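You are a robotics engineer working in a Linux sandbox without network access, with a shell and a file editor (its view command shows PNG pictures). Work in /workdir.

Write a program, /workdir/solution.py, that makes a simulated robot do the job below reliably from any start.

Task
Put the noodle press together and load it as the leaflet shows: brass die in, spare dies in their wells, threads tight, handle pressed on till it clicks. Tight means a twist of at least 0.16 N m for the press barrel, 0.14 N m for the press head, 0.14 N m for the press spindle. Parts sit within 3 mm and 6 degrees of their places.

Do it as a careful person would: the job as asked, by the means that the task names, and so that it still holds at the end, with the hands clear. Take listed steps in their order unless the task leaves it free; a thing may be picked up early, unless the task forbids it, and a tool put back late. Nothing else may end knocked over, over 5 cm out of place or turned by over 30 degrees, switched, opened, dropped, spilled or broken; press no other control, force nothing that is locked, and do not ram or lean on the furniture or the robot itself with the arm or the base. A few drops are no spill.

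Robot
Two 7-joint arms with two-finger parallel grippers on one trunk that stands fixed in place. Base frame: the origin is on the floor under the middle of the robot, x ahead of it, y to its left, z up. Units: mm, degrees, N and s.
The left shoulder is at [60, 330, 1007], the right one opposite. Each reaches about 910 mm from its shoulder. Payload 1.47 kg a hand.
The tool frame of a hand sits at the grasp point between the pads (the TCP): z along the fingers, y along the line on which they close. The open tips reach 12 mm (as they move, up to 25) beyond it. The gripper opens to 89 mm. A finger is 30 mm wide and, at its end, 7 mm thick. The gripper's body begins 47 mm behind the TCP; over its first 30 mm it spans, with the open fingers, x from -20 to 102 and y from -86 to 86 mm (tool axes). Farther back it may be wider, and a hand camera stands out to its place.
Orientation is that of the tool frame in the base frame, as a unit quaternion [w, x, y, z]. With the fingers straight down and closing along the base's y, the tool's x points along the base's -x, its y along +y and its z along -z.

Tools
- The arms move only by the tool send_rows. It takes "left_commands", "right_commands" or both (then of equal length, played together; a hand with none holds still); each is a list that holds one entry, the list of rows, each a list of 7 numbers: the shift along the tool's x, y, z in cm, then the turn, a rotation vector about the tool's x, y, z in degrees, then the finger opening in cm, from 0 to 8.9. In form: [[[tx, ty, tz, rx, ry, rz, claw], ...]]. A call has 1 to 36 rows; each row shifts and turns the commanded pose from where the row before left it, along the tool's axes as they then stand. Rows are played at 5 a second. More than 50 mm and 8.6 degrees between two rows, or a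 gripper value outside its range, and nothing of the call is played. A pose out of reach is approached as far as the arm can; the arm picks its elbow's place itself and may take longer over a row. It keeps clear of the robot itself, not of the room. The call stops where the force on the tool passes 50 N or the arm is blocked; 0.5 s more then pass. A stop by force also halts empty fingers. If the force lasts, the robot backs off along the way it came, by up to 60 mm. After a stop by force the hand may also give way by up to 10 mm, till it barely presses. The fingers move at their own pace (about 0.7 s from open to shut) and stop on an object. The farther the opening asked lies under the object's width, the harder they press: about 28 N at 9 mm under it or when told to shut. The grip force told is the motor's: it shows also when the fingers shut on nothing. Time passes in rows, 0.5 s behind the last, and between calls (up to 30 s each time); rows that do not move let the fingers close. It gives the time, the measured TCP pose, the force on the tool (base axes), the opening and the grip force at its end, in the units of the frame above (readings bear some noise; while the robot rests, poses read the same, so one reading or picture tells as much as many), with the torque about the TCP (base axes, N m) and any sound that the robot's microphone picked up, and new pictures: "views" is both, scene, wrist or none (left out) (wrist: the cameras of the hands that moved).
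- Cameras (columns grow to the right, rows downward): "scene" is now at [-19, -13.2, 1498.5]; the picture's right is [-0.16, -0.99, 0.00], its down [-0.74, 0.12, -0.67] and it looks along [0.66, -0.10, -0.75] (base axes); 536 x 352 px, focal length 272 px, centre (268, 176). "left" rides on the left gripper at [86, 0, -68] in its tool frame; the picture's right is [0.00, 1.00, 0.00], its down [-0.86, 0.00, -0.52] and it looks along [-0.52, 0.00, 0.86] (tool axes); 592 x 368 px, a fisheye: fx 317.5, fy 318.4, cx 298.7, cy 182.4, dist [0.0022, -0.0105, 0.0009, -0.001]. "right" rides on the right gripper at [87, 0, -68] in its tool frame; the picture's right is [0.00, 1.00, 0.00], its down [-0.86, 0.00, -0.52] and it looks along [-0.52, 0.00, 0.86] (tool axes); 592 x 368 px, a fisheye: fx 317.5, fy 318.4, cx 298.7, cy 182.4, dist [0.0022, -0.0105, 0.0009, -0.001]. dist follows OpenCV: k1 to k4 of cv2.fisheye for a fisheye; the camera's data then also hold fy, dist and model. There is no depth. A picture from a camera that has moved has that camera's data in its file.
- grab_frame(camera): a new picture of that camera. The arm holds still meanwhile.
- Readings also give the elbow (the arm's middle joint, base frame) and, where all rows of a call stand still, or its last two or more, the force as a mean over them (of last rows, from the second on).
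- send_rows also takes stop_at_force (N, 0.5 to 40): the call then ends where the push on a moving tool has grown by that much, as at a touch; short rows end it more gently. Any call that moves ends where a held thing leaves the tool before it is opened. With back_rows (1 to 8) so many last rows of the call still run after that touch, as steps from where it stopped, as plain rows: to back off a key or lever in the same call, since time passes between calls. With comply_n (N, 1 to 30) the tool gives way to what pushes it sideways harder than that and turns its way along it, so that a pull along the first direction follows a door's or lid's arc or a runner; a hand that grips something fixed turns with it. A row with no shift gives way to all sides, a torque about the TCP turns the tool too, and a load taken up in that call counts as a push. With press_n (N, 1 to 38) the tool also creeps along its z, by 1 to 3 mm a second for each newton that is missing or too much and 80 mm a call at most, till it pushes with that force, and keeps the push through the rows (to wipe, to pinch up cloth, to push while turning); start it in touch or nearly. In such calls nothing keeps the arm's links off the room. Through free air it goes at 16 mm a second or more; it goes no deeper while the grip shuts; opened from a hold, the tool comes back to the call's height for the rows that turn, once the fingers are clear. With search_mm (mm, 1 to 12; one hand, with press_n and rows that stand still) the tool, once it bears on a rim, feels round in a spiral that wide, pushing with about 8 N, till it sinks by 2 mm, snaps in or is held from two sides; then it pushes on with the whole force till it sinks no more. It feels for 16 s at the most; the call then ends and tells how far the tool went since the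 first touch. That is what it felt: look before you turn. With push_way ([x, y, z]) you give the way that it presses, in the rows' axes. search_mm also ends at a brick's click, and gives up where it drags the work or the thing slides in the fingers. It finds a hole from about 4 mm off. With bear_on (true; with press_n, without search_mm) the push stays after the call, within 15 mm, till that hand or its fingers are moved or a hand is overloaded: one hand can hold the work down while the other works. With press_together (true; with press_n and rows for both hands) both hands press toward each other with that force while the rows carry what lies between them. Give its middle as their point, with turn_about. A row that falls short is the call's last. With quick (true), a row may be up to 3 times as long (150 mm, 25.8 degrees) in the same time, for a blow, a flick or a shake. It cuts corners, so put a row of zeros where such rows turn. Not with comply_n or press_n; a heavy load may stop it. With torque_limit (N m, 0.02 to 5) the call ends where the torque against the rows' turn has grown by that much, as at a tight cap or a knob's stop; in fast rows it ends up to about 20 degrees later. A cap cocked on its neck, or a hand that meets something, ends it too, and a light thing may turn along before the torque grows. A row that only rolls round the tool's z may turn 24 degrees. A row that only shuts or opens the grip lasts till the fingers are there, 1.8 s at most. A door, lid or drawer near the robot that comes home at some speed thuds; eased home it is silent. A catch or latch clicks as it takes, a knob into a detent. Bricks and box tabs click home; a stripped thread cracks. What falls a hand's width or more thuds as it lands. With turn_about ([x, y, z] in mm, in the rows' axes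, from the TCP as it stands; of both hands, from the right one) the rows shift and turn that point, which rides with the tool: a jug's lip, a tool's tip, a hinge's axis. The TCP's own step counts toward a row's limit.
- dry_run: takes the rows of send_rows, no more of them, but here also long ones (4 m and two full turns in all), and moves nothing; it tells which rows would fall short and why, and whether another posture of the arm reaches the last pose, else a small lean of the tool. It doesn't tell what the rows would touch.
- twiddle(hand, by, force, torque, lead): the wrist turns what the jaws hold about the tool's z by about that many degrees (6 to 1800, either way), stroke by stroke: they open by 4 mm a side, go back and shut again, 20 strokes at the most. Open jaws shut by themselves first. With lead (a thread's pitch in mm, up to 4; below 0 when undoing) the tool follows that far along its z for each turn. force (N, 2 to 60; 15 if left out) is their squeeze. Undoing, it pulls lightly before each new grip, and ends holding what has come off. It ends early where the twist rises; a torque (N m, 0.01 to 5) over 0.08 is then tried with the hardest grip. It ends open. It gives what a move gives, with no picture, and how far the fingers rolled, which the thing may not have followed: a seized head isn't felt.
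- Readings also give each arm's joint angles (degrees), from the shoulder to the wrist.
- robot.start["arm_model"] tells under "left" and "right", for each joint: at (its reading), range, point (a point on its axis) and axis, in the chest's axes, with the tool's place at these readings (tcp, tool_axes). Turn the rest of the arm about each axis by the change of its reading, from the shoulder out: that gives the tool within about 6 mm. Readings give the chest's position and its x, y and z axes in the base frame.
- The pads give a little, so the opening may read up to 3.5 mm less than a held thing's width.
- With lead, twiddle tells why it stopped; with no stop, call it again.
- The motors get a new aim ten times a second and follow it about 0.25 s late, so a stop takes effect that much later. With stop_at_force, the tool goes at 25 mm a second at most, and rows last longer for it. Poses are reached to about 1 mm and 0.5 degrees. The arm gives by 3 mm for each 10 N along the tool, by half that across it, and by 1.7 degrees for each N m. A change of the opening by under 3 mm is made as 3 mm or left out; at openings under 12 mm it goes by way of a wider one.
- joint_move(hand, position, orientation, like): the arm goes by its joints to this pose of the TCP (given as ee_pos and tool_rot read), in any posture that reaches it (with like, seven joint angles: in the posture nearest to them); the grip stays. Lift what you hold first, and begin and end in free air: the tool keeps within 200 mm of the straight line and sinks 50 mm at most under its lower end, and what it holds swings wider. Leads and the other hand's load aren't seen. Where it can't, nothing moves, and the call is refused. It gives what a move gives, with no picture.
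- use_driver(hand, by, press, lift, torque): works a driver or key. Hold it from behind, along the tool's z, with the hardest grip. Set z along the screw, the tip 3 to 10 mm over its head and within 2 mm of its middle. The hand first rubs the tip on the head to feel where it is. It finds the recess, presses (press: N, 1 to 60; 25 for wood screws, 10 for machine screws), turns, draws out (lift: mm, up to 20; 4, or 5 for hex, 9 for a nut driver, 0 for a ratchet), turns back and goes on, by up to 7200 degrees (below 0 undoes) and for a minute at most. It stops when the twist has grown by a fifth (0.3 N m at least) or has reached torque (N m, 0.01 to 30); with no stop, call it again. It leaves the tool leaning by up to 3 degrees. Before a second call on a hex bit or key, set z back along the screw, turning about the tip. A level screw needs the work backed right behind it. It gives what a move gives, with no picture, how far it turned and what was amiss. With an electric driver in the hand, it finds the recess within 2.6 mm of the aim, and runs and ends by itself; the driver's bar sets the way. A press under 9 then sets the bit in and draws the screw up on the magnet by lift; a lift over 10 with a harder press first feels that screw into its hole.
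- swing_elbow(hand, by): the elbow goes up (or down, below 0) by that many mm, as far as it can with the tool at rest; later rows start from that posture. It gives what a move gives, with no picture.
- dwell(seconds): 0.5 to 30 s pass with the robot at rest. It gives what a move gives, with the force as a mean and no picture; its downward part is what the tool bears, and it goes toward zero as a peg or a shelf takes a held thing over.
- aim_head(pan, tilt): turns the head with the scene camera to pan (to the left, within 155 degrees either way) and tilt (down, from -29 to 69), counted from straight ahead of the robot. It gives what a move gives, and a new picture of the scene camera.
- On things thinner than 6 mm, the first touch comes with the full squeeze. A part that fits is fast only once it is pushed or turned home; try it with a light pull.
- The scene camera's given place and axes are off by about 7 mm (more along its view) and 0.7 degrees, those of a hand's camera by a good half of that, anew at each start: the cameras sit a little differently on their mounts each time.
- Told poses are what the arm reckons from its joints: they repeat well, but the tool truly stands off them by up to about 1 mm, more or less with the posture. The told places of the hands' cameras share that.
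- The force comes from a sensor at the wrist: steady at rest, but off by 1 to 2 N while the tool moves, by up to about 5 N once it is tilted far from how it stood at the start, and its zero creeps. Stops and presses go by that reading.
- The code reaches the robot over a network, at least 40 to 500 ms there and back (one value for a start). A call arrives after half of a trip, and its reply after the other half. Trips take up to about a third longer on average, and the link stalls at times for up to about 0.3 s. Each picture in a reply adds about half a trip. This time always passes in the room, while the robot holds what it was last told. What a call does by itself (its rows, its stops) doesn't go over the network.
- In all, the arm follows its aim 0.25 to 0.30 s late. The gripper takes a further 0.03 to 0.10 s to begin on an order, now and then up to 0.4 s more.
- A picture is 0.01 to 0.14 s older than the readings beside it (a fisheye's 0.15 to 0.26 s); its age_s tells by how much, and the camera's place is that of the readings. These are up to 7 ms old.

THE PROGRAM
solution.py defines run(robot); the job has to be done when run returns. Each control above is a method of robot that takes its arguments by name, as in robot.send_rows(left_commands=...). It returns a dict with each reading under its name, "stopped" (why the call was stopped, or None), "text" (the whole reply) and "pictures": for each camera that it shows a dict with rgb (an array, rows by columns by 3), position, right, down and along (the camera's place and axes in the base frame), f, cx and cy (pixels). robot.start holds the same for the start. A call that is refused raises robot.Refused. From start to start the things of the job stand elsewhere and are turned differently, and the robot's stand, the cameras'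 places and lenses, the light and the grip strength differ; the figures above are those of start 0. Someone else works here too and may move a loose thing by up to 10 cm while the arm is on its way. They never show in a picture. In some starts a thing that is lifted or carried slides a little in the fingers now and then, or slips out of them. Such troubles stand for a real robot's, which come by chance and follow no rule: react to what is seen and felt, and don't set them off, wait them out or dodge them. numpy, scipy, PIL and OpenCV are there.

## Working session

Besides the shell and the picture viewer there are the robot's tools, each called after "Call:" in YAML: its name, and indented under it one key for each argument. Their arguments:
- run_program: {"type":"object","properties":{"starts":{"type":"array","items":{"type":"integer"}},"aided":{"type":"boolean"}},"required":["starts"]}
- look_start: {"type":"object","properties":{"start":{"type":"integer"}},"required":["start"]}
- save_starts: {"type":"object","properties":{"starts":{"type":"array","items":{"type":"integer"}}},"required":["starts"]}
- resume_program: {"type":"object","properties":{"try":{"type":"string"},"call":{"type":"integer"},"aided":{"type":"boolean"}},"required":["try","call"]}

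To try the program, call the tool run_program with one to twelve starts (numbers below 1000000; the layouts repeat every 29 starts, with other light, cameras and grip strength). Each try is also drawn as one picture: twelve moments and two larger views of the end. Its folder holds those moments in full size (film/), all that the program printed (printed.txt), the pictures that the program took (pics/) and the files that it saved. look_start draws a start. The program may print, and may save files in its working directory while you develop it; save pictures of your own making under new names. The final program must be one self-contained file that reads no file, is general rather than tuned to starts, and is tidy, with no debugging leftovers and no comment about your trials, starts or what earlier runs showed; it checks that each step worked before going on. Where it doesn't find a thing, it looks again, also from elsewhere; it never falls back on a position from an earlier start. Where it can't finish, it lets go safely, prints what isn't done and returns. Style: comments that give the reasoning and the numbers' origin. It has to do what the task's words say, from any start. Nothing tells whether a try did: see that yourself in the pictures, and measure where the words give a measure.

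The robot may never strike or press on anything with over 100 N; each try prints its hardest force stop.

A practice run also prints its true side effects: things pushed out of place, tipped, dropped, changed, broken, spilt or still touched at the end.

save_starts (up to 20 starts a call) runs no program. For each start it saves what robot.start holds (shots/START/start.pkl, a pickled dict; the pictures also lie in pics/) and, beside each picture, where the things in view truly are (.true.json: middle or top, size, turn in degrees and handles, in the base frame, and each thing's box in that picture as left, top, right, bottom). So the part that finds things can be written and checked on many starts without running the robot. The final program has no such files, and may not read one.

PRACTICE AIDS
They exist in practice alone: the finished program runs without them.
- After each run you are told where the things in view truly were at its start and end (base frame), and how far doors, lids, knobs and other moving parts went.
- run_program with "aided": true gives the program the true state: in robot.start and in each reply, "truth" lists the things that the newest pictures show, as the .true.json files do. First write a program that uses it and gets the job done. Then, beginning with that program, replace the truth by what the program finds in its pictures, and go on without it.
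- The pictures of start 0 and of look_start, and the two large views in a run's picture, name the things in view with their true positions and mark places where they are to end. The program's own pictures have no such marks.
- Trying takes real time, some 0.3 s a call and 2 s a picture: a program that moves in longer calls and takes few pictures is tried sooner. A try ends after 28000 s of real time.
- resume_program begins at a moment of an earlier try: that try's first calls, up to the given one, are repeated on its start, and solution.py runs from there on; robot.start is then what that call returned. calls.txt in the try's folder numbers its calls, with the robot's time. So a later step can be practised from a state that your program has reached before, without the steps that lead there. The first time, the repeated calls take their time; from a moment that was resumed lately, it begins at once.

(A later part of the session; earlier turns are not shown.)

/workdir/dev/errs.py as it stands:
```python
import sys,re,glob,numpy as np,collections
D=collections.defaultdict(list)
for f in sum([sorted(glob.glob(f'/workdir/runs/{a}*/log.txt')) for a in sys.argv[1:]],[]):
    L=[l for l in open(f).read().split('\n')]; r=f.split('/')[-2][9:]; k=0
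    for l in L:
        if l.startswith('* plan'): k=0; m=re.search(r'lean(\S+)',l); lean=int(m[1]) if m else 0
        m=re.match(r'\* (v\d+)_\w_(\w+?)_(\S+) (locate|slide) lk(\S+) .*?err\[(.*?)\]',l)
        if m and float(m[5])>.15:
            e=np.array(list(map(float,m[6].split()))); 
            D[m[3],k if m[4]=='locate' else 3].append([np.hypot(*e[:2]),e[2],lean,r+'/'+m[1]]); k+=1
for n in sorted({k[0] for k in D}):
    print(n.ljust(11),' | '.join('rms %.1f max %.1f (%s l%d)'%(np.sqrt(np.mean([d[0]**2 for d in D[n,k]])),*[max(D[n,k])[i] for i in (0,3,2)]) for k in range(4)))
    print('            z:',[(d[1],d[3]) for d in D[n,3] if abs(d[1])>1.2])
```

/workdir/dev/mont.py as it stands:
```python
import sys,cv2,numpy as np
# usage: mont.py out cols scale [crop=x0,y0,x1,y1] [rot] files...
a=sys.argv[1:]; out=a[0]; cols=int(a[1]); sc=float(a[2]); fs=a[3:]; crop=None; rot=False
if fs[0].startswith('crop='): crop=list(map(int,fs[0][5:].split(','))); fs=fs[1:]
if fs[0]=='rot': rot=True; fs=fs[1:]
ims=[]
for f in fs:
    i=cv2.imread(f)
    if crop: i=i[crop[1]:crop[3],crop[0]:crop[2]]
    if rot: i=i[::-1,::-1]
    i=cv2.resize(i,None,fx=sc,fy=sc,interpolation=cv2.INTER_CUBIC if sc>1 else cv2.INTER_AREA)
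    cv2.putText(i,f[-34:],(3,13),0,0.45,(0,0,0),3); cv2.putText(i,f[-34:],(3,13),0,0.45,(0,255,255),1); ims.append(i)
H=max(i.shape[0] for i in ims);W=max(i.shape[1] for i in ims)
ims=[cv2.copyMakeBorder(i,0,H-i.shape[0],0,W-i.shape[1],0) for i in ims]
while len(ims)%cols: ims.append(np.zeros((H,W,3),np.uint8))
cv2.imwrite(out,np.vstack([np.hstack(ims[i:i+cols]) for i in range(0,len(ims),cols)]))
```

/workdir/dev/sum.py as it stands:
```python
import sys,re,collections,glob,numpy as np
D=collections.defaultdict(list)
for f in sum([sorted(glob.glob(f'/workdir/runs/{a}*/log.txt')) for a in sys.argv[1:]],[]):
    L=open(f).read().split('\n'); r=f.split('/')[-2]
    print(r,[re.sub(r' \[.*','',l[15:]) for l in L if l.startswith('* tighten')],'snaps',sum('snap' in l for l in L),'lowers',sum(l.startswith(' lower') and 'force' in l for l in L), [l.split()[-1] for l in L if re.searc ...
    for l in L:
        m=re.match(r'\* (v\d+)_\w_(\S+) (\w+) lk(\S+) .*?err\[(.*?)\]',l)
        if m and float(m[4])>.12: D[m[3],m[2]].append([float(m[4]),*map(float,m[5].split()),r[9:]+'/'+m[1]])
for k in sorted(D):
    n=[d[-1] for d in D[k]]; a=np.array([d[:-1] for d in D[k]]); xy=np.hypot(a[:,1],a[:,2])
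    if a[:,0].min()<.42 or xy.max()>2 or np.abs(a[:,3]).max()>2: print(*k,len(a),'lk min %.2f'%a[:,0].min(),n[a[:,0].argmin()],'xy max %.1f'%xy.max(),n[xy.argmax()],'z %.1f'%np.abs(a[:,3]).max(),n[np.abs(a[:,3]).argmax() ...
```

Call:
run_program:
  starts: [8,13,20,26,27,28]
  aided: true

```text
start 8: the program ran to its end; ended at 1031 s after 516 calls; force stops 0; side effects: none; picture: runs/035_start8/film.png
truly, at the start (base frame, mm): noodle press stand middle [724.0, -65.0, 765.0], turned -93.0 degrees; brass die middle [560.0, 32.0, 744.0], turned -109.0 degrees; dough roll middle [553.0, -118.0, 757.0], turned -96.0 degrees; press piston middle [619.0, -399.0, 747.0], turned -95.0 degrees; silver die middle [590.0, -217.0, 744.0], turned -124.0 degrees; black die middle [561.0, 146.0, 744.0], turned -126.0 degrees; press barrel middle [783.0, 230.0, 780.0], turned -110.0 degrees; press head middle [721.0, 135.0, 751.0], turned -81.0 degrees; press spindle middle [765.0, -365.0, 773.0], turned -90.0 degrees; press handle middle [719.0, -284.0, 745.0], turned -93.0 degrees
truly, at the end (base frame, mm): noodle press stand middle [724.0, -65.0, 765.0], turned -93.0 degrees; silver die middle [708.0, -134.0, 757.0], turned -116.0 degrees; black die middle [716.0, 4.0, 757.0], turned -129.0 degrees; press barrel middle [724.0, -65.0, 833.0], turned -86.0 degrees; press head middle [724.0, -65.0, 886.0], turned -49.0 degrees; press spindle middle [724.0, -65.0, 911.0], turned -160.0 degrees; press handle middle [724.0, -65.0, 947.0], turned -166.0 degrees
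Trouble: the silver die is not in the right hand.
The press is assembled and loaded.

start 13: the program ran to its end; ended at 1014 s after 497 calls; force stops 0; side effects: none; picture: runs/035_start13/film.png
truly, at the start (base frame, mm): noodle press stand middle [724.0, -62.0, 765.0], turned -87.0 degrees; brass die middle [556.0, 15.0, 744.0], turned -97.0 degrees; dough roll middle [550.0, -192.0, 757.0], turned -127.0 degrees; press piston middle [662.0, -376.0, 747.0], turned -113.0 degrees; silver die middle [601.0, -304.0, 744.0], turned -83.0 degrees; black die middle [625.0, 106.0, 744.0], turned -92.0 degrees; press barrel middle [711.0, 245.0, 780.0], turned -54.0 degrees; press head middle [713.0, 100.0, 751.0], turned -96.0 degrees; press spindle middle [765.0, -365.0, 773.0], turned -90.0 degrees; press handle middle [763.0, -250.0, 745.0], turned -104.0 degrees
truly, at the end (base frame, mm): noodle press stand middle [724.0, -62.0, 765.0], turned -86.0 degrees; silver die middle [716.0, -131.0, 757.0], turned -80.0 degrees; black die middle [708.0, 8.0, 757.0], turned -98.0 degrees; press barrel middle [724.0, -62.0, 833.0], turned -24.0 degrees; press head middle [724.0, -62.0, 885.0], turned -61.0 degrees; press spindle middle [724.0, -62.0, 911.0], turned -64.0 degrees; press handle middle [724.0, -62.0, 947.0], turned -150.0 degrees
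Trouble: the silver die is no longer where it was.
The press is assembled and loaded.

start 20: the program ran to its end; ended at 869 s after 425 calls; force stops 0; side effects: none; picture: runs/035_start20/film.png
truly, at the start (base frame, mm): noodle press stand middle [708.0, -46.0, 765.0], turned -85.0 degrees; brass die middle [576.0, 43.0, 744.0], turned -85.0 degrees; dough roll middle [566.0, -76.0, 757.0], turned -110.0 degrees; press piston middle [677.0, -297.0, 747.0], turned -119.0 degrees; silver die middle [556.0, -175.0, 744.0], turned -71.0 degrees; black die middle [540.0, 177.0, 744.0], turned -71.0 degrees; press barrel middle [879.0, 186.0, 780.0], turned -53.0 degrees; press head middle [760.0, 160.0, 751.0], turned -87.0 degrees; press spindle middle [765.0, -365.0, 773.0], turned -90.0 degrees; press handle middle [770.0, -260.0, 745.0], turned -81.0 degrees
truly, at the end (base frame, mm): noodle press stand middle [708.0, -46.0, 765.0], turned -85.0 degrees; silver die middle [702.0, -116.0, 757.0], turned -64.0 degrees; black die middle [690.0, 23.0, 757.0], turned -77.0 degrees; press barrel middle [708.0, -46.0, 833.0], turned -5.0 degrees; press head middle [708.0, -46.0, 885.0], turned -62.0 degrees; press spindle middle [708.0, -46.0, 911.0], turned -73.0 degrees; press handle middle [708.0, -46.0, 947.0], turned 17.0 degrees
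The press is assembled and loaded.

start 26: the program ran to its end; ended at 1002 s after 563 calls; force stops 0; side effects: none; picture: runs/035_start26/film.png
truly, at the start (base frame, mm): noodle press stand middle [745.0, -44.0, 765.0], turned -84.0 degrees; brass die middle [541.0, 38.0, 744.0], turned -126.0 degrees; dough roll middle [625.0, -112.0, 757.0], turned -101.0 degrees; press piston middle [592.0, -412.0, 747.0], turned -97.0 degrees; silver die middle [550.0, -249.0, 744.0], turned -52.0 degrees; black die middle [543.0, 125.0, 744.0], turned -106.0 degrees; press barrel middle [702.0, 243.0, 780.0], turned -98.0 degrees; press head middle [679.0, 119.0, 751.0], turned -79.0 degrees; press spindle middle [765.0, -365.0, 773.0], turned -90.0 degrees; press handle middle [767.0, -253.0, 745.0], turned -69.0 degrees
truly, at the end (base frame, mm): noodle press stand middle [765.0, -67.0, 765.0], turned -85.0 degrees; silver die middle [760.0, -137.0, 757.0], turned -47.0 degrees; black die middle [746.0, 1.0, 757.0], turned -109.0 degrees; press barrel middle [765.0, -67.0, 833.0], turned -71.0 degrees; press head middle [765.0, -67.0, 885.0], turned -52.0 degrees; press spindle middle [765.0, -67.0, 911.0], turned -76.0 degrees; press handle middle [765.0, -67.0, 947.0], turned 14.0 degrees
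Trouble: the stand is no longer where it was.
Trouble: the dough is not in the right hand.
The press is assembled and loaded.

start 27: the program ran to its end; ended at 949 s after 454 calls; force stops 0; side effects: none; picture: runs/035_start27/film.png
truly, at the start (base frame, mm): noodle press stand middle [692.0, -51.0, 765.0], turned -70.0 degrees; brass die middle [542.0, 7.0, 744.0], turned -79.0 degrees; dough roll middle [711.0, -256.0, 757.0], turned -89.0 degrees; press piston middle [622.0, -285.0, 747.0], turned -96.0 degrees; silver die middle [545.0, -261.0, 744.0], turned -70.0 degrees; black die middle [555.0, 83.0, 744.0], turned -72.0 degrees; press barrel middle [712.0, 281.0, 780.0], turned -119.0 degrees; press head middle [842.0, 108.0, 751.0], turned -120.0 degrees; press spindle middle [765.0, -365.0, 773.0], turned -90.0 degrees; press handle middle [851.0, -211.0, 745.0], turned -104.0 degrees
truly, at the end (base frame, mm): noodle press stand middle [692.0, -51.0, 765.0], turned -71.0 degrees; silver die middle [704.0, -120.0, 757.0], turned -60.0 degrees; black die middle [658.0, 11.0, 757.0], turned -72.0 degrees; press barrel middle [692.0, -51.0, 833.0], turned -92.0 degrees; press head middle [692.0, -51.0, 885.0], turned -73.0 degrees; press spindle middle [692.0, -51.0, 911.0], turned -83.0 degrees; press handle middle [692.0, -51.0, 947.0], turned -84.0 degrees
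Trouble: the head is no longer where it was.
The press is assembled and loaded.

start 28: the program ran to its end; ended at 1111 s after 576 calls; force stops 0; side effects: none; picture: runs/035_start28/film.png
truly, at the start (base frame, mm): noodle press stand middle [702.0, -49.0, 765.0], turned -90.0 degrees; brass die middle [566.0, 112.0, 744.0], turned -63.0 degrees; dough roll middle [579.0, -161.0, 757.0], turned -95.0 degrees; press piston middle [575.0, -368.0, 747.0], turned -81.0 degrees; silver die middle [706.0, -340.0, 744.0], turned -113.0 degrees; black die middle [609.0, 210.0, 744.0], turned -95.0 degrees; press barrel middle [727.0, 285.0, 780.0], turned -75.0 degrees; press head middle [834.0, 99.0, 751.0], turned -116.0 degrees; press spindle middle [765.0, -365.0, 773.0], turned -90.0 degrees; press handle middle [839.0, -226.0, 745.0], turned -89.0 degrees
truly, at the end (base frame, mm): noodle press stand middle [728.0, 11.0, 765.0], turned -89.0 degrees; silver die middle [717.0, -58.0, 757.0], turned -142.0 degrees; black die middle [715.0, 81.0, 757.0], turned -105.0 degrees; press barrel middle [728.0, 11.0, 833.0], turned -44.0 degrees; press head middle [728.0, 11.0, 885.0], turned -65.0 degrees; press spindle middle [728.0, 11.0, 911.0], turned -87.0 degrees; press handle middle [728.0, 11.0, 947.0], turned -90.0 degrees
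Trouble: the stand is no longer where it was.
The press is assembled and loaded.
```

```bash
cd /workdir && python3 dev/sum.py 035 && python3 dev/errs.py 035; grep -n -B12 -A25 '^!!' runs/035_start8/log.txt | cut -c1-190 | head -90
```

```text
035_start13 ['-0.01 barrel 0.261', '0.00 head 0.231', '-0.01 spindle 0.230', '-0.01 spindle 0.230'] snaps 1 lowers 8 []
035_start20 ['0.01 barrel 0.261', '0.01 head 0.230', '-0.03 spindle 0.252', '-0.02 spindle 0.252'] snaps 1 lowers 6 []
035_start26 ['0.01 barrel 0.261', '-0.02 head 0.230', '-0.04 spindle 0.236', '-0.02 spindle 0.236'] snaps 1 lowers 9 []
035_start27 ['0.01 barrel 0.149', '0.03 barrel 0.271', '0.00 head 0.189', '0.05 head 0.230', '-0.01 spindle 0.280', '0.03 spindle 0.280'] snaps 1 lowers 8 []
035_start28 ['0.03 barrel 0.261', '0.04 head 0.230', '-0.05 spindle 0.231', '-0.05 spindle 0.231'] snaps 1 lowers 12 []
035_start8 ['0.04 barrel 0.294', '0.01 head 0.252', '0.04 spindle 0.201', '0.00 spindle 0.239'] snaps 1 lowers 6 []
locate pick_black_die 18 lk min 0.49 28/v072 xy max 2.1 26/v085 z 0.7 28/v070
locate pick_dough 20 lk min 0.17 27/v033 xy max 1.9 8/v033 z 0.7 28/v045
refit fetch_black_die 6 lk min 0.49 13/v059 xy max 2.3 27/v069 z 0.7 28/v073
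refit fetch_handle 6 lk min 0.33 28/v068 xy max 0.8 28/v068 z 0.7 28/v068
slide fetch_dough 6 lk min 0.17 27/v034 xy max 1.6 28/v048 z 1.5 20/v034
slide fetch_handle 6 lk min 0.52 20/v054 xy max 1.4 28/v068 z 3.0 28/v068
barrel      rms 0.8 max 1.2 (27/v026 l16) | rms 0.7 max 1.2 (27/v027 l16) | rms 0.7 max 0.9 (28/v042 l16) | rms 0.6 max 0.7 (13/v029 l25)
            z: []
black_die   rms 0.8 max 1.2 (27/v066 l-25) | rms 0.9 max 1.5 (26/v084 l-22) | rms 1.0 max 2.1 (26/v085 l-22) | rms 0.8 max 1.4 (26/v086 l-22)
            z: []
brass_die   rms 0.7 max 0.9 (13/v021 l19) | rms 0.4 max 0.7 (27/v022 l10) | rms 0.6 max 1.1 (27/v023 l10) | rms 0.7 max 1.0 (28/v038 l10)
            z: []
dough       rms 0.8 max 1.1 (26/v045 l16) | rms 0.6 max 0.9 (26/v046 l16) | rms 1.5 max 1.9 (8/v033 l10) | rms 0.9 max 1.6 (28/v048 l16)
            z: [(np.float64(1.5), '20/v034')]
handle      rms 0.9 max 1.6 (28/v065 l34) | rms 1.1 max 1.7 (28/v066 l34) | rms 0.7 max 1.4 (28/v067 l34) | rms 0.8 max 1.4 (28/v068 l34)
            z: [(np.float64(-3.0), '28/v068')]
head        rms 0.7 max 1.2 (27/v051 l31) | rms 0.6 max 1.1 (27/v052 l31) | rms 0.5 max 0.8 (27/v053 l31) | rms 0.6 max 0.9 (13/v044 l28)
            z: []
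piston      rms 0.6 max 0.9 (20/v036 l10) | rms 0.5 max 0.7 (20/v037 l10) | rms 0.6 max 1.2 (28/v052 l16) | rms 0.7 max 1.5 (28/v053 l16)
            z: []
silver_die  rms 0.8 max 1.1 (13/v062 l-19) | rms 0.7 max 1.1 (28/v077 l-25) | rms 0.8 max 1.7 (28/v078 l-25) | rms 0.9 max 1.5 (28/v079 l-25)
            z: []
spindle     rms 0.8 max 1.3 (28/v060 l25) | rms 0.6 max 1.1 (28/v061 l25) | rms 0.8 max 1.3 (27/v058 l10) | rms 0.8 max 1.4 (28/v063 l25)
            z: []
415- let_go<set_in t903 l n3 h97 l-19 d[0.5 0.2 0.0] F[-0.3 -0.2 -0.5] Tz0.02 g57.6/0  
416-* v060_l_regard_black_die refit lk0.61 err[ 0.3 -0.8 -0.2]
417-* v060_l_regard_black_die seated True lk0.77 true [716.0, 4.0, 757.0] 0 stand [724.0, -65.0, 765.0]
418-* plan silver die right lean-19 tilt0 take250 foot[11.4  0.0 29.1] put[ 708.9 -133.6  779.1] h-103 l-19 sw0 real1932
419-* v061_r_regard_silver_die refit lk0.60 err[-0.0 -0.5 -0.2]
420-* v062_r_pick_silver_die locate lk0.69 err[ 0.2 -0.6 -0.2]
421-* v063_r_pick_silver_die locate lk0.54 err[ 0.5 -0.2 -0.2]
422- pick<fetch t927 r n1 h-110 l-19 d[-0.5  0.2 -0.2] F[ 0.1  0.1 -0.2] Tz0.01 g63.1/0  
423- pick<fetch t929 r n5 h-110 l-19 d[ 0.3 -0.2 -0.1] F[ 0.0  0.1 -0.2] Tz0.01 g63.1/0  
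424- pick<fetch t930 r n0 h-110 l-19 d[-0.1 -0.1 -0.2] F[ 0.0  0.1 -0.2] Tz0.01 g45.6/28  
425-* v064_r_pick_silver_die locate lk0.49 err[-0.1 -0.4 -0.2]
426- pick<fetch t932 r n2 h-110 l-19 d[-0.2 -0.1  0.6] F[-0.0  0.1 -1.2] Tz0.00 g45.6/28 foot11.6  
427:!! Trouble: the silver die is not in the right hand.
428- free_hand t936 r n0 h-106 l-19 d[ 0.0  0.2 -0.1] F[-0.1  0.1 -0.3] Tz0.01 g12.0/0  
429- free_hand t938 r n5 h-106 l-19 d[ 0.1 -0.5  0.1] F[ 0.1  0.1 -0.4] Tz0.01 g12.0/0  
430-   TRUTH MOVED silver die [591.0, -217.0, 744.0] [616.0, -200.0, 744.0] 0
431-* v072_l_survey_ survey stand [724.8 -65.8 734.8] err[ 0.8 -0.8 -0.2] leaflet [868.0  45.0 734.8]
432-     holder [ 765.1 -365.3  734.8] t0 
433-     silver die [ 616.0 -200.8  734.8] t0 err[ 0.0 -0.8 -0.2] [16s]
434-* v075_r_regard_silver_die study n3 lk0.85 [ 615.6 -200.7  734.8] err[-0.4 -0.7 -0.2]
435-* plan silver die right lean-19 tilt0 take250 foot[11.4  0.0 29.1] put[ 709.2 -133.5  779.1] h-103 l-19 sw0 real2033
436-* v076_r_regard_silver_die refit lk0.56 err[-0.1 -0.6 -0.2]
437-* v077_r_pick_silver_die locate lk0.67 err[-0.5 -0.8 -0.2]
438-* v078_r_pick_silver_die locate lk0.56 err[-0.4 -0.6 -0.2]
439- pick<fetch t1006 r n1 h-110 l-19 d[ 0.5 -0.5  0.7] F[ 0.2  0.2 -0.4] Tz0.01 g62.9/0  
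440- pick<fetch t1008 r n5 h-110 l-19 d[-0.0  0.5 -0.1] F[ 0.1  0.2 -0.2] Tz0.01 g62.9/0  
441- pick<fetch t1010 r n0 h-110 l-19 d[ 0.2 -0.3  0.0] F[ 0.2  0.2 -0.1] Tz0.01 g45.1/28  
442-* v079_r_pick_silver_die locate lk0.49 err[-0.3 -0.8 -0.2]
443- pick<fetch t1012 r n2 h-110 l-19 d[-0.2  0.0 -0.4] F[ 0.1  0.3 -1.0] Tz0.01 g45.1/28 foot10.6  
444-* v080_r_fetch_silver_die slide lk0.49 by[0.0 0.0 0.0] err[ 0.1 -0.7  0.0]
445-* v080_r_fetch_silver_die refit lk0.47 err[ 0.3 -0.1 -0.2]
446- lower<set_in t1016 r n1 h-103 l-19 d[ 0.1 -0.2  0.1] F[ 0.2  0.2 -1.0] Tz0.01 g45.1/27 foot21.6  
447- lower<set_in t1018 r n8 h-103 l-18 d[0.0 0.0 0.0] F[0.4 0.2 0.0] Tz0.03 g45.1/28 foot13.8  the force on the tool changed by as much as was a 
448- let_go<set_in t1020 r n0 h-103 l-18 d[0.0 0.0 0.0] F[ 0.3  0.3 -0.1] Tz0.03 g58.3/0 foot13.8  
449- let_go<set_in t1022 r n3 h-103 l-18 d[ 0.4  0.1 -0.2] F[ 0.2  0.4 -0.2] Tz0.01 g58.3/0  
450-* v081_r_regard_silver_die refit lk0.56 err[-0.1 -0.8 -0.2]
451-* v081_r_regard_silver_die seated True lk0.81 true [708.0, -134.0, 757.0] 0 stand [724.0, -65.0, 765.0]
452:!! The press is assembled and loaded.
```

```bash
cd /workdir && grep -n -B14 -A30 'dough is not' runs/035_start26/log.txt | cut -c1-190 | head -90; grep -h 'refit' runs/035*/log.txt | grep fetch | awk '{print $2,$4,$5,$6,$7,$8}' | sed 's/^v[0-9]*_//' | sort | head -70
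```

```text
106- turn<tighten t302 r n1 h46 l22 d[ 0.0  0.1 -0.1] F[ 0.3 -1.1 -0.0] Tz0.23 g54.1/28 foot52.5  
107- turn<tighten t303 r n1 h44 l22 d[ 0.0  0.1 -0.1] F[ 0.5 -1.0  0.2] Tz0.23 g54.1/28 foot52.5  
108- turn<tighten t304 r n1 h42 l22 d[-0.1  0.1 -0.1] F[ 0.4 -1.6 -0.0] Tz0.25 g54.1/28 foot52.5  
109- turn<tighten t306 r n1 h40 l22 d[-0.1  0.1 -0.1] F[ 0.3 -1.2 -0.0] Tz0.27 g54.1/28 foot52.5  
110-* tighten zero 0.01 barrel 0.261 [23s]
111- screw_on t307 r n0 h40 l22 d[-0.1  0.1 -0.1] F[-0.3 -1.0 -0.1] Tz0.03 g66.3/0 foot52.5  
112- screw_on t309 r n5 h40 l22 d[-0.5 -0.1  0.1] F[-0.5 -1.0 -0.2] Tz0.03 g66.3/0  
113-* plan dough right lean16 tilt0 take20 foot[-14.6   0.0  49.0] put[765.8 -66.6 907.4] h20 l16 sw0 real596
114-   TRUTH MOVED barrel [765.0, -67.0, 838.0] [765.0, -67.0, 832.0] 0
115-* v045_r_pick_dough locate lk0.61 err[0.5 1.0 0.3]
116-* v046_r_pick_dough locate lk0.54 err[0.2 0.9 0.3]
117- pick<fetch t316 r n1 h20 l16 d[-0.2 -0.2 -0.1] F[-0.2 -0.7  0.2] Tz0.03 g59.1/0  
118- pick<fetch t318 r n5 h20 l16 d[0.1 0.1 0.1] F[-0.5 -0.7  0.1] Tz0.02 g59.1/0  
119- pick<fetch t320 r n0 h20 l16 d[-0.3  0.0 -0.2] F[-0.4 -0.8  1.4] Tz0.04 g38.9/0  
120:!! Trouble: the dough is not in the right hand.
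121- free_hand t321 r n0 h20 l16 d[0.6 0.0 0.3] F[-0.5 -0.7  0.2] Tz0.03 g50.8/0  
122- free_hand t323 r n5 h20 l16 d[-0.1 -0.5  0.1] F[-0.5 -0.7  0.0] Tz0.01 g50.8/0  
123-* v054_l_survey_ survey stand [765.2 -66.9 735.3] err[0.2 0.1 0.3] leaflet [892.0  66.0 735.3]
124-     head [678.9 118.2 735.3] t0 err[-0.1 -0.8  0.3]
125-     black die [542.7 123.8 735.3] t0 err[-0.3 -1.2  0.3]
126-     silver die [ 550.5 -249.6  735.3] t0 err[ 0.5 -0.6  0.3]
127-     dough [ 625.9 -111.3  735.3] t0 err[-0.1 -0.3  0.3]
128-     handle [ 768.0 -253.1  735.3] t0 err[ 1.0 -0.1  0.3] tilt 0/0 way -249/-69.0
129-     piston [ 592.5 -412.2  735.3] t0 err[ 0.5 -0.2  0.3]
130-     holder [ 765.7 -365.0  735.3] t0 
131-     spindle [ 765.8 -365.2  735.3] t0 err[ 0.8 -0.2  0.3] [4s]
132-* v057_r_regard_dough study n3 lk0.66 [ 626.0 -110.5  735.3] err[0.0 0.5 0.3]
133-* plan dough right lean16 tilt0 take20 foot[-14.6   0.0  49.0] put[765.7 -66.7 907.4] h20 l16 sw0 real684
134-* v058_r_pick_dough locate lk0.62 err[-0.0  0.4  0.3]
135-* v059_r_pick_dough locate lk0.52 err[-0.2  0.3  0.3]
136- pick<fetch t368 r n1 h23 l16 d[0.8 0.1 0.5] F[-0.8 -0.5  0.2] Tz0.02 g60.1/0  
137- pick<fetch t370 r n6 h23 l16 d[-0.7 -0.1 -0.5] F[-0.9 -0.7  0.4] Tz0.01 g60.1/0  
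138- pick<fetch t372 r n1 h23 l16 d[ 0.5 -0.2  0.7] F[-0.8 -0.8  0.2] Tz0.02 g60.1/0  
139- pick<fetch t372 r n1 h23 l16 d[-0.1 -0.2 -0.2] F[-0.8 -0.7  0.2] Tz0.02 g60.1/0  
140- pick<fetch t374 r n0 h23 l16 d[ 0.1 -0.1  0.3] F[-0.7 -0.6  0.8] Tz0.01 g38.0/2  
141-* v060_r_pick_dough locate lk0.40 err[ 0.7 -1.2  0.3]
142- pick<fetch t376 r n2 h23 l16 d[-0.6  0.7 -0.9] F[-1.0 -0.6 -0.5] Tz0.02 g38.0/2 foot10.1  
143-* v061_r_fetch_dough slide lk0.40 by[0.0 0.0 0.0] err[0.4 0.2 0.1]
144-* v061_r_fetch_dough refit lk0.55 err[0.1 0.2 0.3]
145- lower<set_in t381 r n1 h20 l16 d[ 0.0  0.2 -0.2] F[-0.8 -0.6 -0.5] Tz0.01 g38.0/3 foot146.8  
146- lower<set_in t385 r n18 h20 l16 d[-0.2  0.0  0.1] F[-1.0 -0.4 -0.5] Tz0.01 g38.0/3 foot121.1  
147- let_go<set_in t386 r n0 h20 l16 d[-0.2  0.0  0.1] F[-1.0 -0.5  0.1] Tz0.01 g54.8/0 foot121.1  
148- let_go<set_in t388 r n3 h20 l16 d[ 0.1 -0.1  0.1] F[-1.0 -0.7  0.4] Tz0.04 g54.8/0  
149-* v062_r_regard_dough refit lk0.65 err[-0.3  0.1  0.3]
150-* v062_r_regard_dough seated True lk0.59 true [765.0, -69.0, 827.0] 0 stand [765.0, -67.0, 765.0]
l_fetch_barrel lk0.53 err[ 0.6 -0.3 0.0]
l_fetch_barrel lk0.55 err[ 0.6 -0.7 -0.2]
l_fetch_barrel lk0.55 err[0.3 0.3 0.3] 
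l_fetch_barrel lk0.56 err[0.0 0.1 0.4] 
l_fetch_barrel lk0.57 err[ 0.0 0.3 -0.7]
l_fetch_barrel lk0.57 err[ 0.6 -0.9 0.3]
l_fetch_black_die lk0.49 err[ 0.4 -0.8 0.0]
l_fetch_black_die lk0.50 err[ 0.2 -1.2 -0.2]
l_fetch_black_die lk0.51 err[-0.0 -0.2 0.3] 
l_fetch_black_die lk0.51 err[-0.0 -0.8 0.4] 
l_fetch_black_die lk0.52 err[ 0.3 -2.3 0.3]
l_fetch_black_die lk0.52 err[-0.2 -0.5 -0.7] 
l_fetch_brass_die lk0.63 err[-0.5 0.5 -0.7] 
l_fetch_brass_die lk0.65 err[ 0.3 -0.7 0.3]
l_fetch_brass_die lk0.65 err[0.1 0.3 0.4] 
l_fetch_brass_die lk0.66 err[ 0.3 -0.4 -0.2]
l_fetch_brass_die lk0.67 err[ 0.4 -0.3 0.0]
l_fetch_head lk0.48 err[ 0.1 0.6 -0.7]
l_fetch_head lk0.51 err[ 1.1 -0.6 0.3]
l_fetch_head lk0.54 err[ 0.4 -0.4 -0.2]
l_fetch_head lk0.54 err[0.1 0.3 0.4] 
l_fetch_head lk0.55 err[ 0.5 -0.3 0.0]
r_fetch_brass_die lk0.68 err[-0.2 0.2 0.3] 
r_fetch_dough lk0.55 err[0.1 0.2 0.3] 
r_fetch_dough lk0.56 err[ 1.1 -0.1 -0.7]
r_fetch_dough lk0.57 err[-0.1 -0.8 -0.2] 
r_fetch_dough lk0.60 err[ 0.3 -0.1 0.4]
r_fetch_dough lk0.61 err[ 0.1 -0.3 0.3]
r_fetch_dough lk0.64 err[0.0 0.2 0.0] 
r_fetch_handle lk0.33 err[ 0.7 0.4 -0.7]
r_fetch_handle lk0.43 err[-0.2 0.5 0.3] 
r_fetch_handle lk0.47 err[ 0.5 -0.2 0.4]
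r_fetch_handle lk0.49 err[-0.2 -0.7 -0.2] 
r_fetch_handle lk0.51 err[0.3 0.7 0.0] 
r_fetch_handle lk0.54 err[ 0.1 -0.1 0.3]
r_fetch_head lk0.52 err[-0.2 0.3 0.3] 
r_fetch_piston lk0.55 err[ 0.9 -0.5 -0.7]
r_fetch_piston lk0.55 err[0.2 0.2 0.3] 
r_fetch_piston lk0.57 err[-0.1 -0.7 -0.2] 
r_fetch_piston lk0.59 err[ 0.2 -0.1 0.4]
r_fetch_piston lk0.62 err[-0.0 -0.3 0.3] 
r_fetch_piston lk0.63 err[0.2 0.2 0.0] 
r_fetch_silver_die lk0.47 err[ 0.3 -0.1 -0.2]
r_fetch_silver_die lk0.48 err[ 0.0 -0.1 0.3]
r_fetch_silver_die lk0.48 err[0.6 1.0 0.4] 
r_fetch_silver_die lk0.50 err[0.1 0.7 0.3] 
r_fetch_silver_die lk0.51 err[ 1.0 0.1 -0.7]
r_fetch_silver_die lk0.53 err[-0.0 1.6 0.0] 
r_fetch_spindle lk0.55 err[ 0.6 0.4 -0.7]
r_fetch_spindle lk0.55 err[-0.2 -0.6 -0.2] 
r_fetch_spindle lk0.58 err[ 0.3 -0.4 0.4]
r_fetch_spindle lk0.58 err[-0.0 -0.4 0.3] 
r_fetch_spindle lk0.59 err[-0.4 0.4 0.3] 
r_fetch_spindle lk0.60 err[0.4 0.1 0.0] 
```

```bash
cd /workdir && for f in runs/03[0-5]*/log.txt; do echo -n "$(basename $(dirname $f)) "; awk '/plan dough/{p=1} /plan piston/{p=0} p' $f | grep -E 'g3[0-9]\.[0-9]/|g4[0-3]\.[0-9]/' | sed -E 's/.* (g[0-9.]+\/[0-9]+).*/\1/' | tr '\n' ' '; echo; done; grep -n 'grip\|3.7' runs/035_start26/calls.txt | sed -n 1,5p | cut -c1-300; head -c 1200 runs/035_start26/calls.txt
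```

```text
030_start18 g38.7/3 g38.7/2 g38.7/2 g38.7/2 g38.7/2 g38.7/2 g38.7/2 
030_start21 g39.2/7 g39.2/2 g39.2/2 g39.2/2 g39.2/2 
030_start25 g38.8/2 g38.8/2 g40.4/0 g38.4/2 g38.4/2 g38.4/2 g38.4/2 g38.4/2 g38.4/2 g38.4/3 
030_start4 g38.9/2 g38.9/2 g38.9/2 g38.9/2 g38.9/2 g38.9/3 g38.9/2 
031_start1 g38.5/3 g38.5/3 g38.5/3 g38.5/3 g38.5/4 g38.5/3 
031_start2 g38.4/3 g38.4/2 g38.4/3 g38.4/3 g38.4/3 g38.4/3 
031_start3 g38.1/3 g38.1/3 g38.1/3 g38.1/3 g38.1/3 g38.1/3 
031_start5 g38.1/3 g38.1/3 g38.1/3 g38.1/3 g38.1/3 g38.1/3 g38.1/3 
031_start6 g38.9/5 g38.0/2 g38.0/2 g37.5/3 g37.5/2 g38.0/2 g38.0/3 
031_start7 g38.2/3 g38.2/3 g38.2/2 g38.2/3 g38.2/3 g38.2/2 g38.2/3 
031_start8 g37.7/4 g37.7/4 
031_start9 g38.4/4 g38.4/3 g38.4/3 g38.4/3 g38.4/3 g38.4/3 g38.4/4 
032_start10 g38.2/3 g38.2/3 g38.2/3 g38.2/3 g38.2/3 
032_start11 g38.3/3 g38.3/2 g38.3/3 g38.3/4 g38.3/3 g38.3/2 g38.3/3 
032_start12 g38.4/3 g38.4/3 g38.1/3 g38.1/3 g38.1/3 g38.1/3 
032_start13 g38.4/3 g38.4/3 g38.4/3 g38.4/4 g38.4/3 g38.4/3 g38.4/3 
032_start14 g38.5/4 g38.5/3 g38.5/3 g38.5/3 g38.5/3 g38.5/4 g38.5/3 
032_start15 g37.9/3 g37.9/3 g37.9/3 g37.9/4 g37.9/3 g37.9/3 g37.9/3 
032_start16 g38.2/3 g38.2/3 g37.8/3 g37.8/3 g37.8/2 g37.8/3 g37.8/3 
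032_start17 g38.3/3 g38.0/3 g38.0/3 g38.0/3 g38.0/3 g38.0/3 g38.0/3 
032_start19 g38.0/3 g38.0/4 g38.0/3 g38.0/3 g38.0/3 
032_start20 g38.4/3 g38.4/3 g38.4/3 g38.4/3 g38.4/3 
032_start22 g38.4/3 g38.4/3 g38.4/3 g38.4/4 g38.4/3 g38.4/3 g38.4/3 
032_start23 g38.3/3 g38.0/3 g38.0/3 g38.0/3 g38.0/2 
033_start12 
033_start16 
034_start12 
034_start16 
035_start13 g38.4/3 g38.4/3 g38.4/3 g38.4/3 g38.4/3 g38.4/3 
035_start20 g38.4/3 g38.4/3 g38.0/2 g38.0/3 
035_start26 g38.9/0 g38.0/2 g38.0/2 g38.0/3 g38.0/3 
035_start27 g36.3/5 g36.1/6 g36.1/5 g36.3/5 g36.1/4 g36.1/5 
035_start28 g37.9/3 g37.9/3 g37.9/3 g37.9/3 g37.9/3 g37.9/3 
035_start8 g37.9/3 g37.9/2 g37.9/3 g37.9/3 g37.9/3 g37.9/3 
7:7 13.7 s send_rows
8:8 13.7 s grab_frame
43:43 76.0 s send_rows
104:104 183.7 s send_rows
167:167 307.3 s send_rows
1 3.2 s joint_move
2 6.6 s joint_move
3 9.8 s send_rows
4 9.8 s grab_frame
5 11.7 s send_rows
6 11.8 s grab_frame
7 13.7 s send_rows
8 13.7 s grab_frame
9 15.6 s send_rows
10 15.7 s grab_frame
11 17.5 s send_rows
12 19.3 s send_rows
13 19.4 s grab_frame
14 21.3 s send_rows
15 21.3 s grab_frame
16 23.2 s send_rows
17 23.2 s grab_frame
18 25.1 s send_rows
19 25.2 s grab_frame
20 44.5 s send_rows
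21 47.8 s send_rows
22 47.8 s grab_frame
23 51.0 s send_rows
24 51.0 s grab_frame
25 54.0 s send_rows
26 54.0 s grab_frame
27 56.6 s send_rows
28 56.6 s grab_frame
29 58.9 s send_rows
30 59.0 s grab_frame
31 61.9 s send_rows
32 62.0 s grab_frame
33 63.9 s send_rows
34 65.9 s send_rows
35 68.3 s send_rows
36 68.4 s grab_frame
37 70.3 s send_rows
38 70.4 s grab_frame
39 72.3 s send_rows
40 72.4 s grab_frame
41 74.3 s send_rows
42 74.3 s grab_frame
43 76.0 s send_rows
44 79.6 s joint_move
45 81.2 s send_rows
46 81.3 s grab_frame
47 83.2 s send_rows
48 83.2 s grab_frame
49 85.1 s send_rows
50 85.2 s grab_frame
51 87.1 s send_rows
52 87.2 s grab_frame
53 94.5 s send_rows
54 97.8 s send_rows
55 97.9 s grab_frame
56 101.0 s send_rows
57 101.1 s grab_frame
58 104.0 s send_rows
59 104.0 s grab_frame
6
```

```bash
cd /workdir && awk '/plan dough/{p=1} /plan piston/{p=0} p' runs/035_start27/log.txt | cut -c1-170; awk '/plan dough/{p=1} /plan piston/{p=0} p' runs/030_start21/log.txt | cut -c1-170 | head -12; python3 dev/mont.py /tmp/m.png 3 1 runs/035_start27/v03[2-4]*.png runs/035_start26/v059*.png runs/035_start26/v06[01]*.png
```

```text
* plan dough right lean10 tilt0 take10 foot[-7.8  0.0 49.5] put[691.9 -52.2 906.4] h24 l10 sw0 real556
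   TRUTH MOVED barrel [692.0, -51.0, 837.0] [692.0, -51.0, 832.0] 0
* v031_r_pick_dough locate lk0.58 err[ 0.3 -0.6  0.3]
* v032_r_pick_dough locate lk0.39 err[ 0.4 -0.2  0.3]
 pick<fetch t282 r n1 h10 l10 d[-0.2 -0.1  0.1] F[ 0.6 -0.2  0.5] Tz-0.01 g60.1/0  
 pick<fetch t284 r n6 h10 l10 d[-0.0  0.1  0.4] F[ 0.3 -0.4  0.5] Tz0.00 g60.1/0  
 pick<fetch t286 r n0 h10 l10 d[ 0.3 -0.2  0.5] F[ 0.6 -0.3  1.1] Tz-0.01 g36.3/5  
* v033_r_pick_dough locate lk0.17 err[ 0.8 -1.6  0.3]
 pick<fetch t288 r n2 h10 l10 d[-0.4 -0.3 -1.1] F[ 0.3 -0.4 -0.2] Tz-0.01 g36.1/6 foot9.9  
* v034_r_fetch_dough slide lk0.17 by[0.0 0.0 0.0] err[1.0 0.3 0.7]
* v034_r_fetch_dough refit lk0.61 err[ 0.1 -0.3  0.3]
 lower<set_in t293 r n1 h24 l10 d[-0.5 -0.3  0.6] F[ 0.3 -0.2 -0.2] Tz-0.02 g36.1/5 foot147.7  
 lower<set_in t295 r n1 h23 l10 d[ 0.3  0.2 -0.9] F[ 0.6 -0.3 -0.4] Tz-0.01 g36.3/5 foot146.1  
 lower<set_in t296 r n1 h24 l10 d[ 0.3  0.3 -0.2] F[ 0.4 -0.2 -0.2] Tz-0.01 g36.1/4 foot146.8  
 lower<set_in t300 r n18 h24 l10 d[0.4 0.4 0.7] F[ 0.6 -0.2 -0.1] Tz-0.01 g36.1/5 foot121.7  
 let_go<set_in t302 r n0 h24 l10 d[0.3 0.4 0.5] F[ 0.5 -0.2  0.5] Tz-0.01 g54.8/0 foot121.5  
 let_go<set_in t304 r n3 h24 l10 d[-0.0  0.2 -0.3] F[ 0.3 -0.3  0.5] Tz-0.01 g54.8/0  
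* v035_r_regard_dough refit lk0.64 err[ 0.1 -0.3  0.3]
* v035_r_regard_dough seated True lk0.49 true [692.0, -53.0, 827.0] 0 stand [692.0, -51.0, 765.0]
* plan dough right lean19 tilt0 take10 foot[-15.7   0.0  49.2] put[764.4 -49.5 907.2] h22 l19 sw0 real261
   TRUTH MOVED barrel [766.0, -48.0, 838.0] [766.0, -48.0, 832.0] 0
* v031_r_pick_dough locate lk0.75 err[-0.1 -0.4 -0.3]
* v032_r_pick_dough locate lk0.46 err[-0.2 -0.2 -0.3]
 pick<fetch t275 r n1 h10 l19 d[0.8 0.6 0.5] F[-0.5  0.1  0.1] Tz-0.02 g58.4/0  
 pick<fetch t277 r n6 h10 l19 d[ 0.0 -0.7 -0.1] F[-0.5  0.3  0.0] Tz-0.02 g58.4/0  
 pick<fetch t278 r n1 h10 l19 d[ 0.0  0.7 -0.1] F[-0.4  0.3  0.0] Tz-0.02 g58.4/0  
 pick<fetch t279 r n1 h10 l19 d[ 0.1 -0.5 -0.0] F[-0.6  0.0  0.1] Tz-0.02 g58.4/0  
 pick<fetch t280 r n0 h10 l19 d[-0.7 -0.2  0.3] F[-0.4  0.2  0.7] Tz-0.03 g39.2/7  
* v033_r_pick_dough locate lk0.29 err[-1.3 -2.3 -0.3]
 pick<fetch t282 r n3 h10 l19 d[-0.2 -0.6 -0.2] F[-0.6  0.2 -0.6] Tz-0.02 g39.2/2 foot21.8  
* v034_r_fetch_dough slide lk0.43 by[-1.2 -0.0  3.4] err[-1.7 -0.9 -3.3]
```

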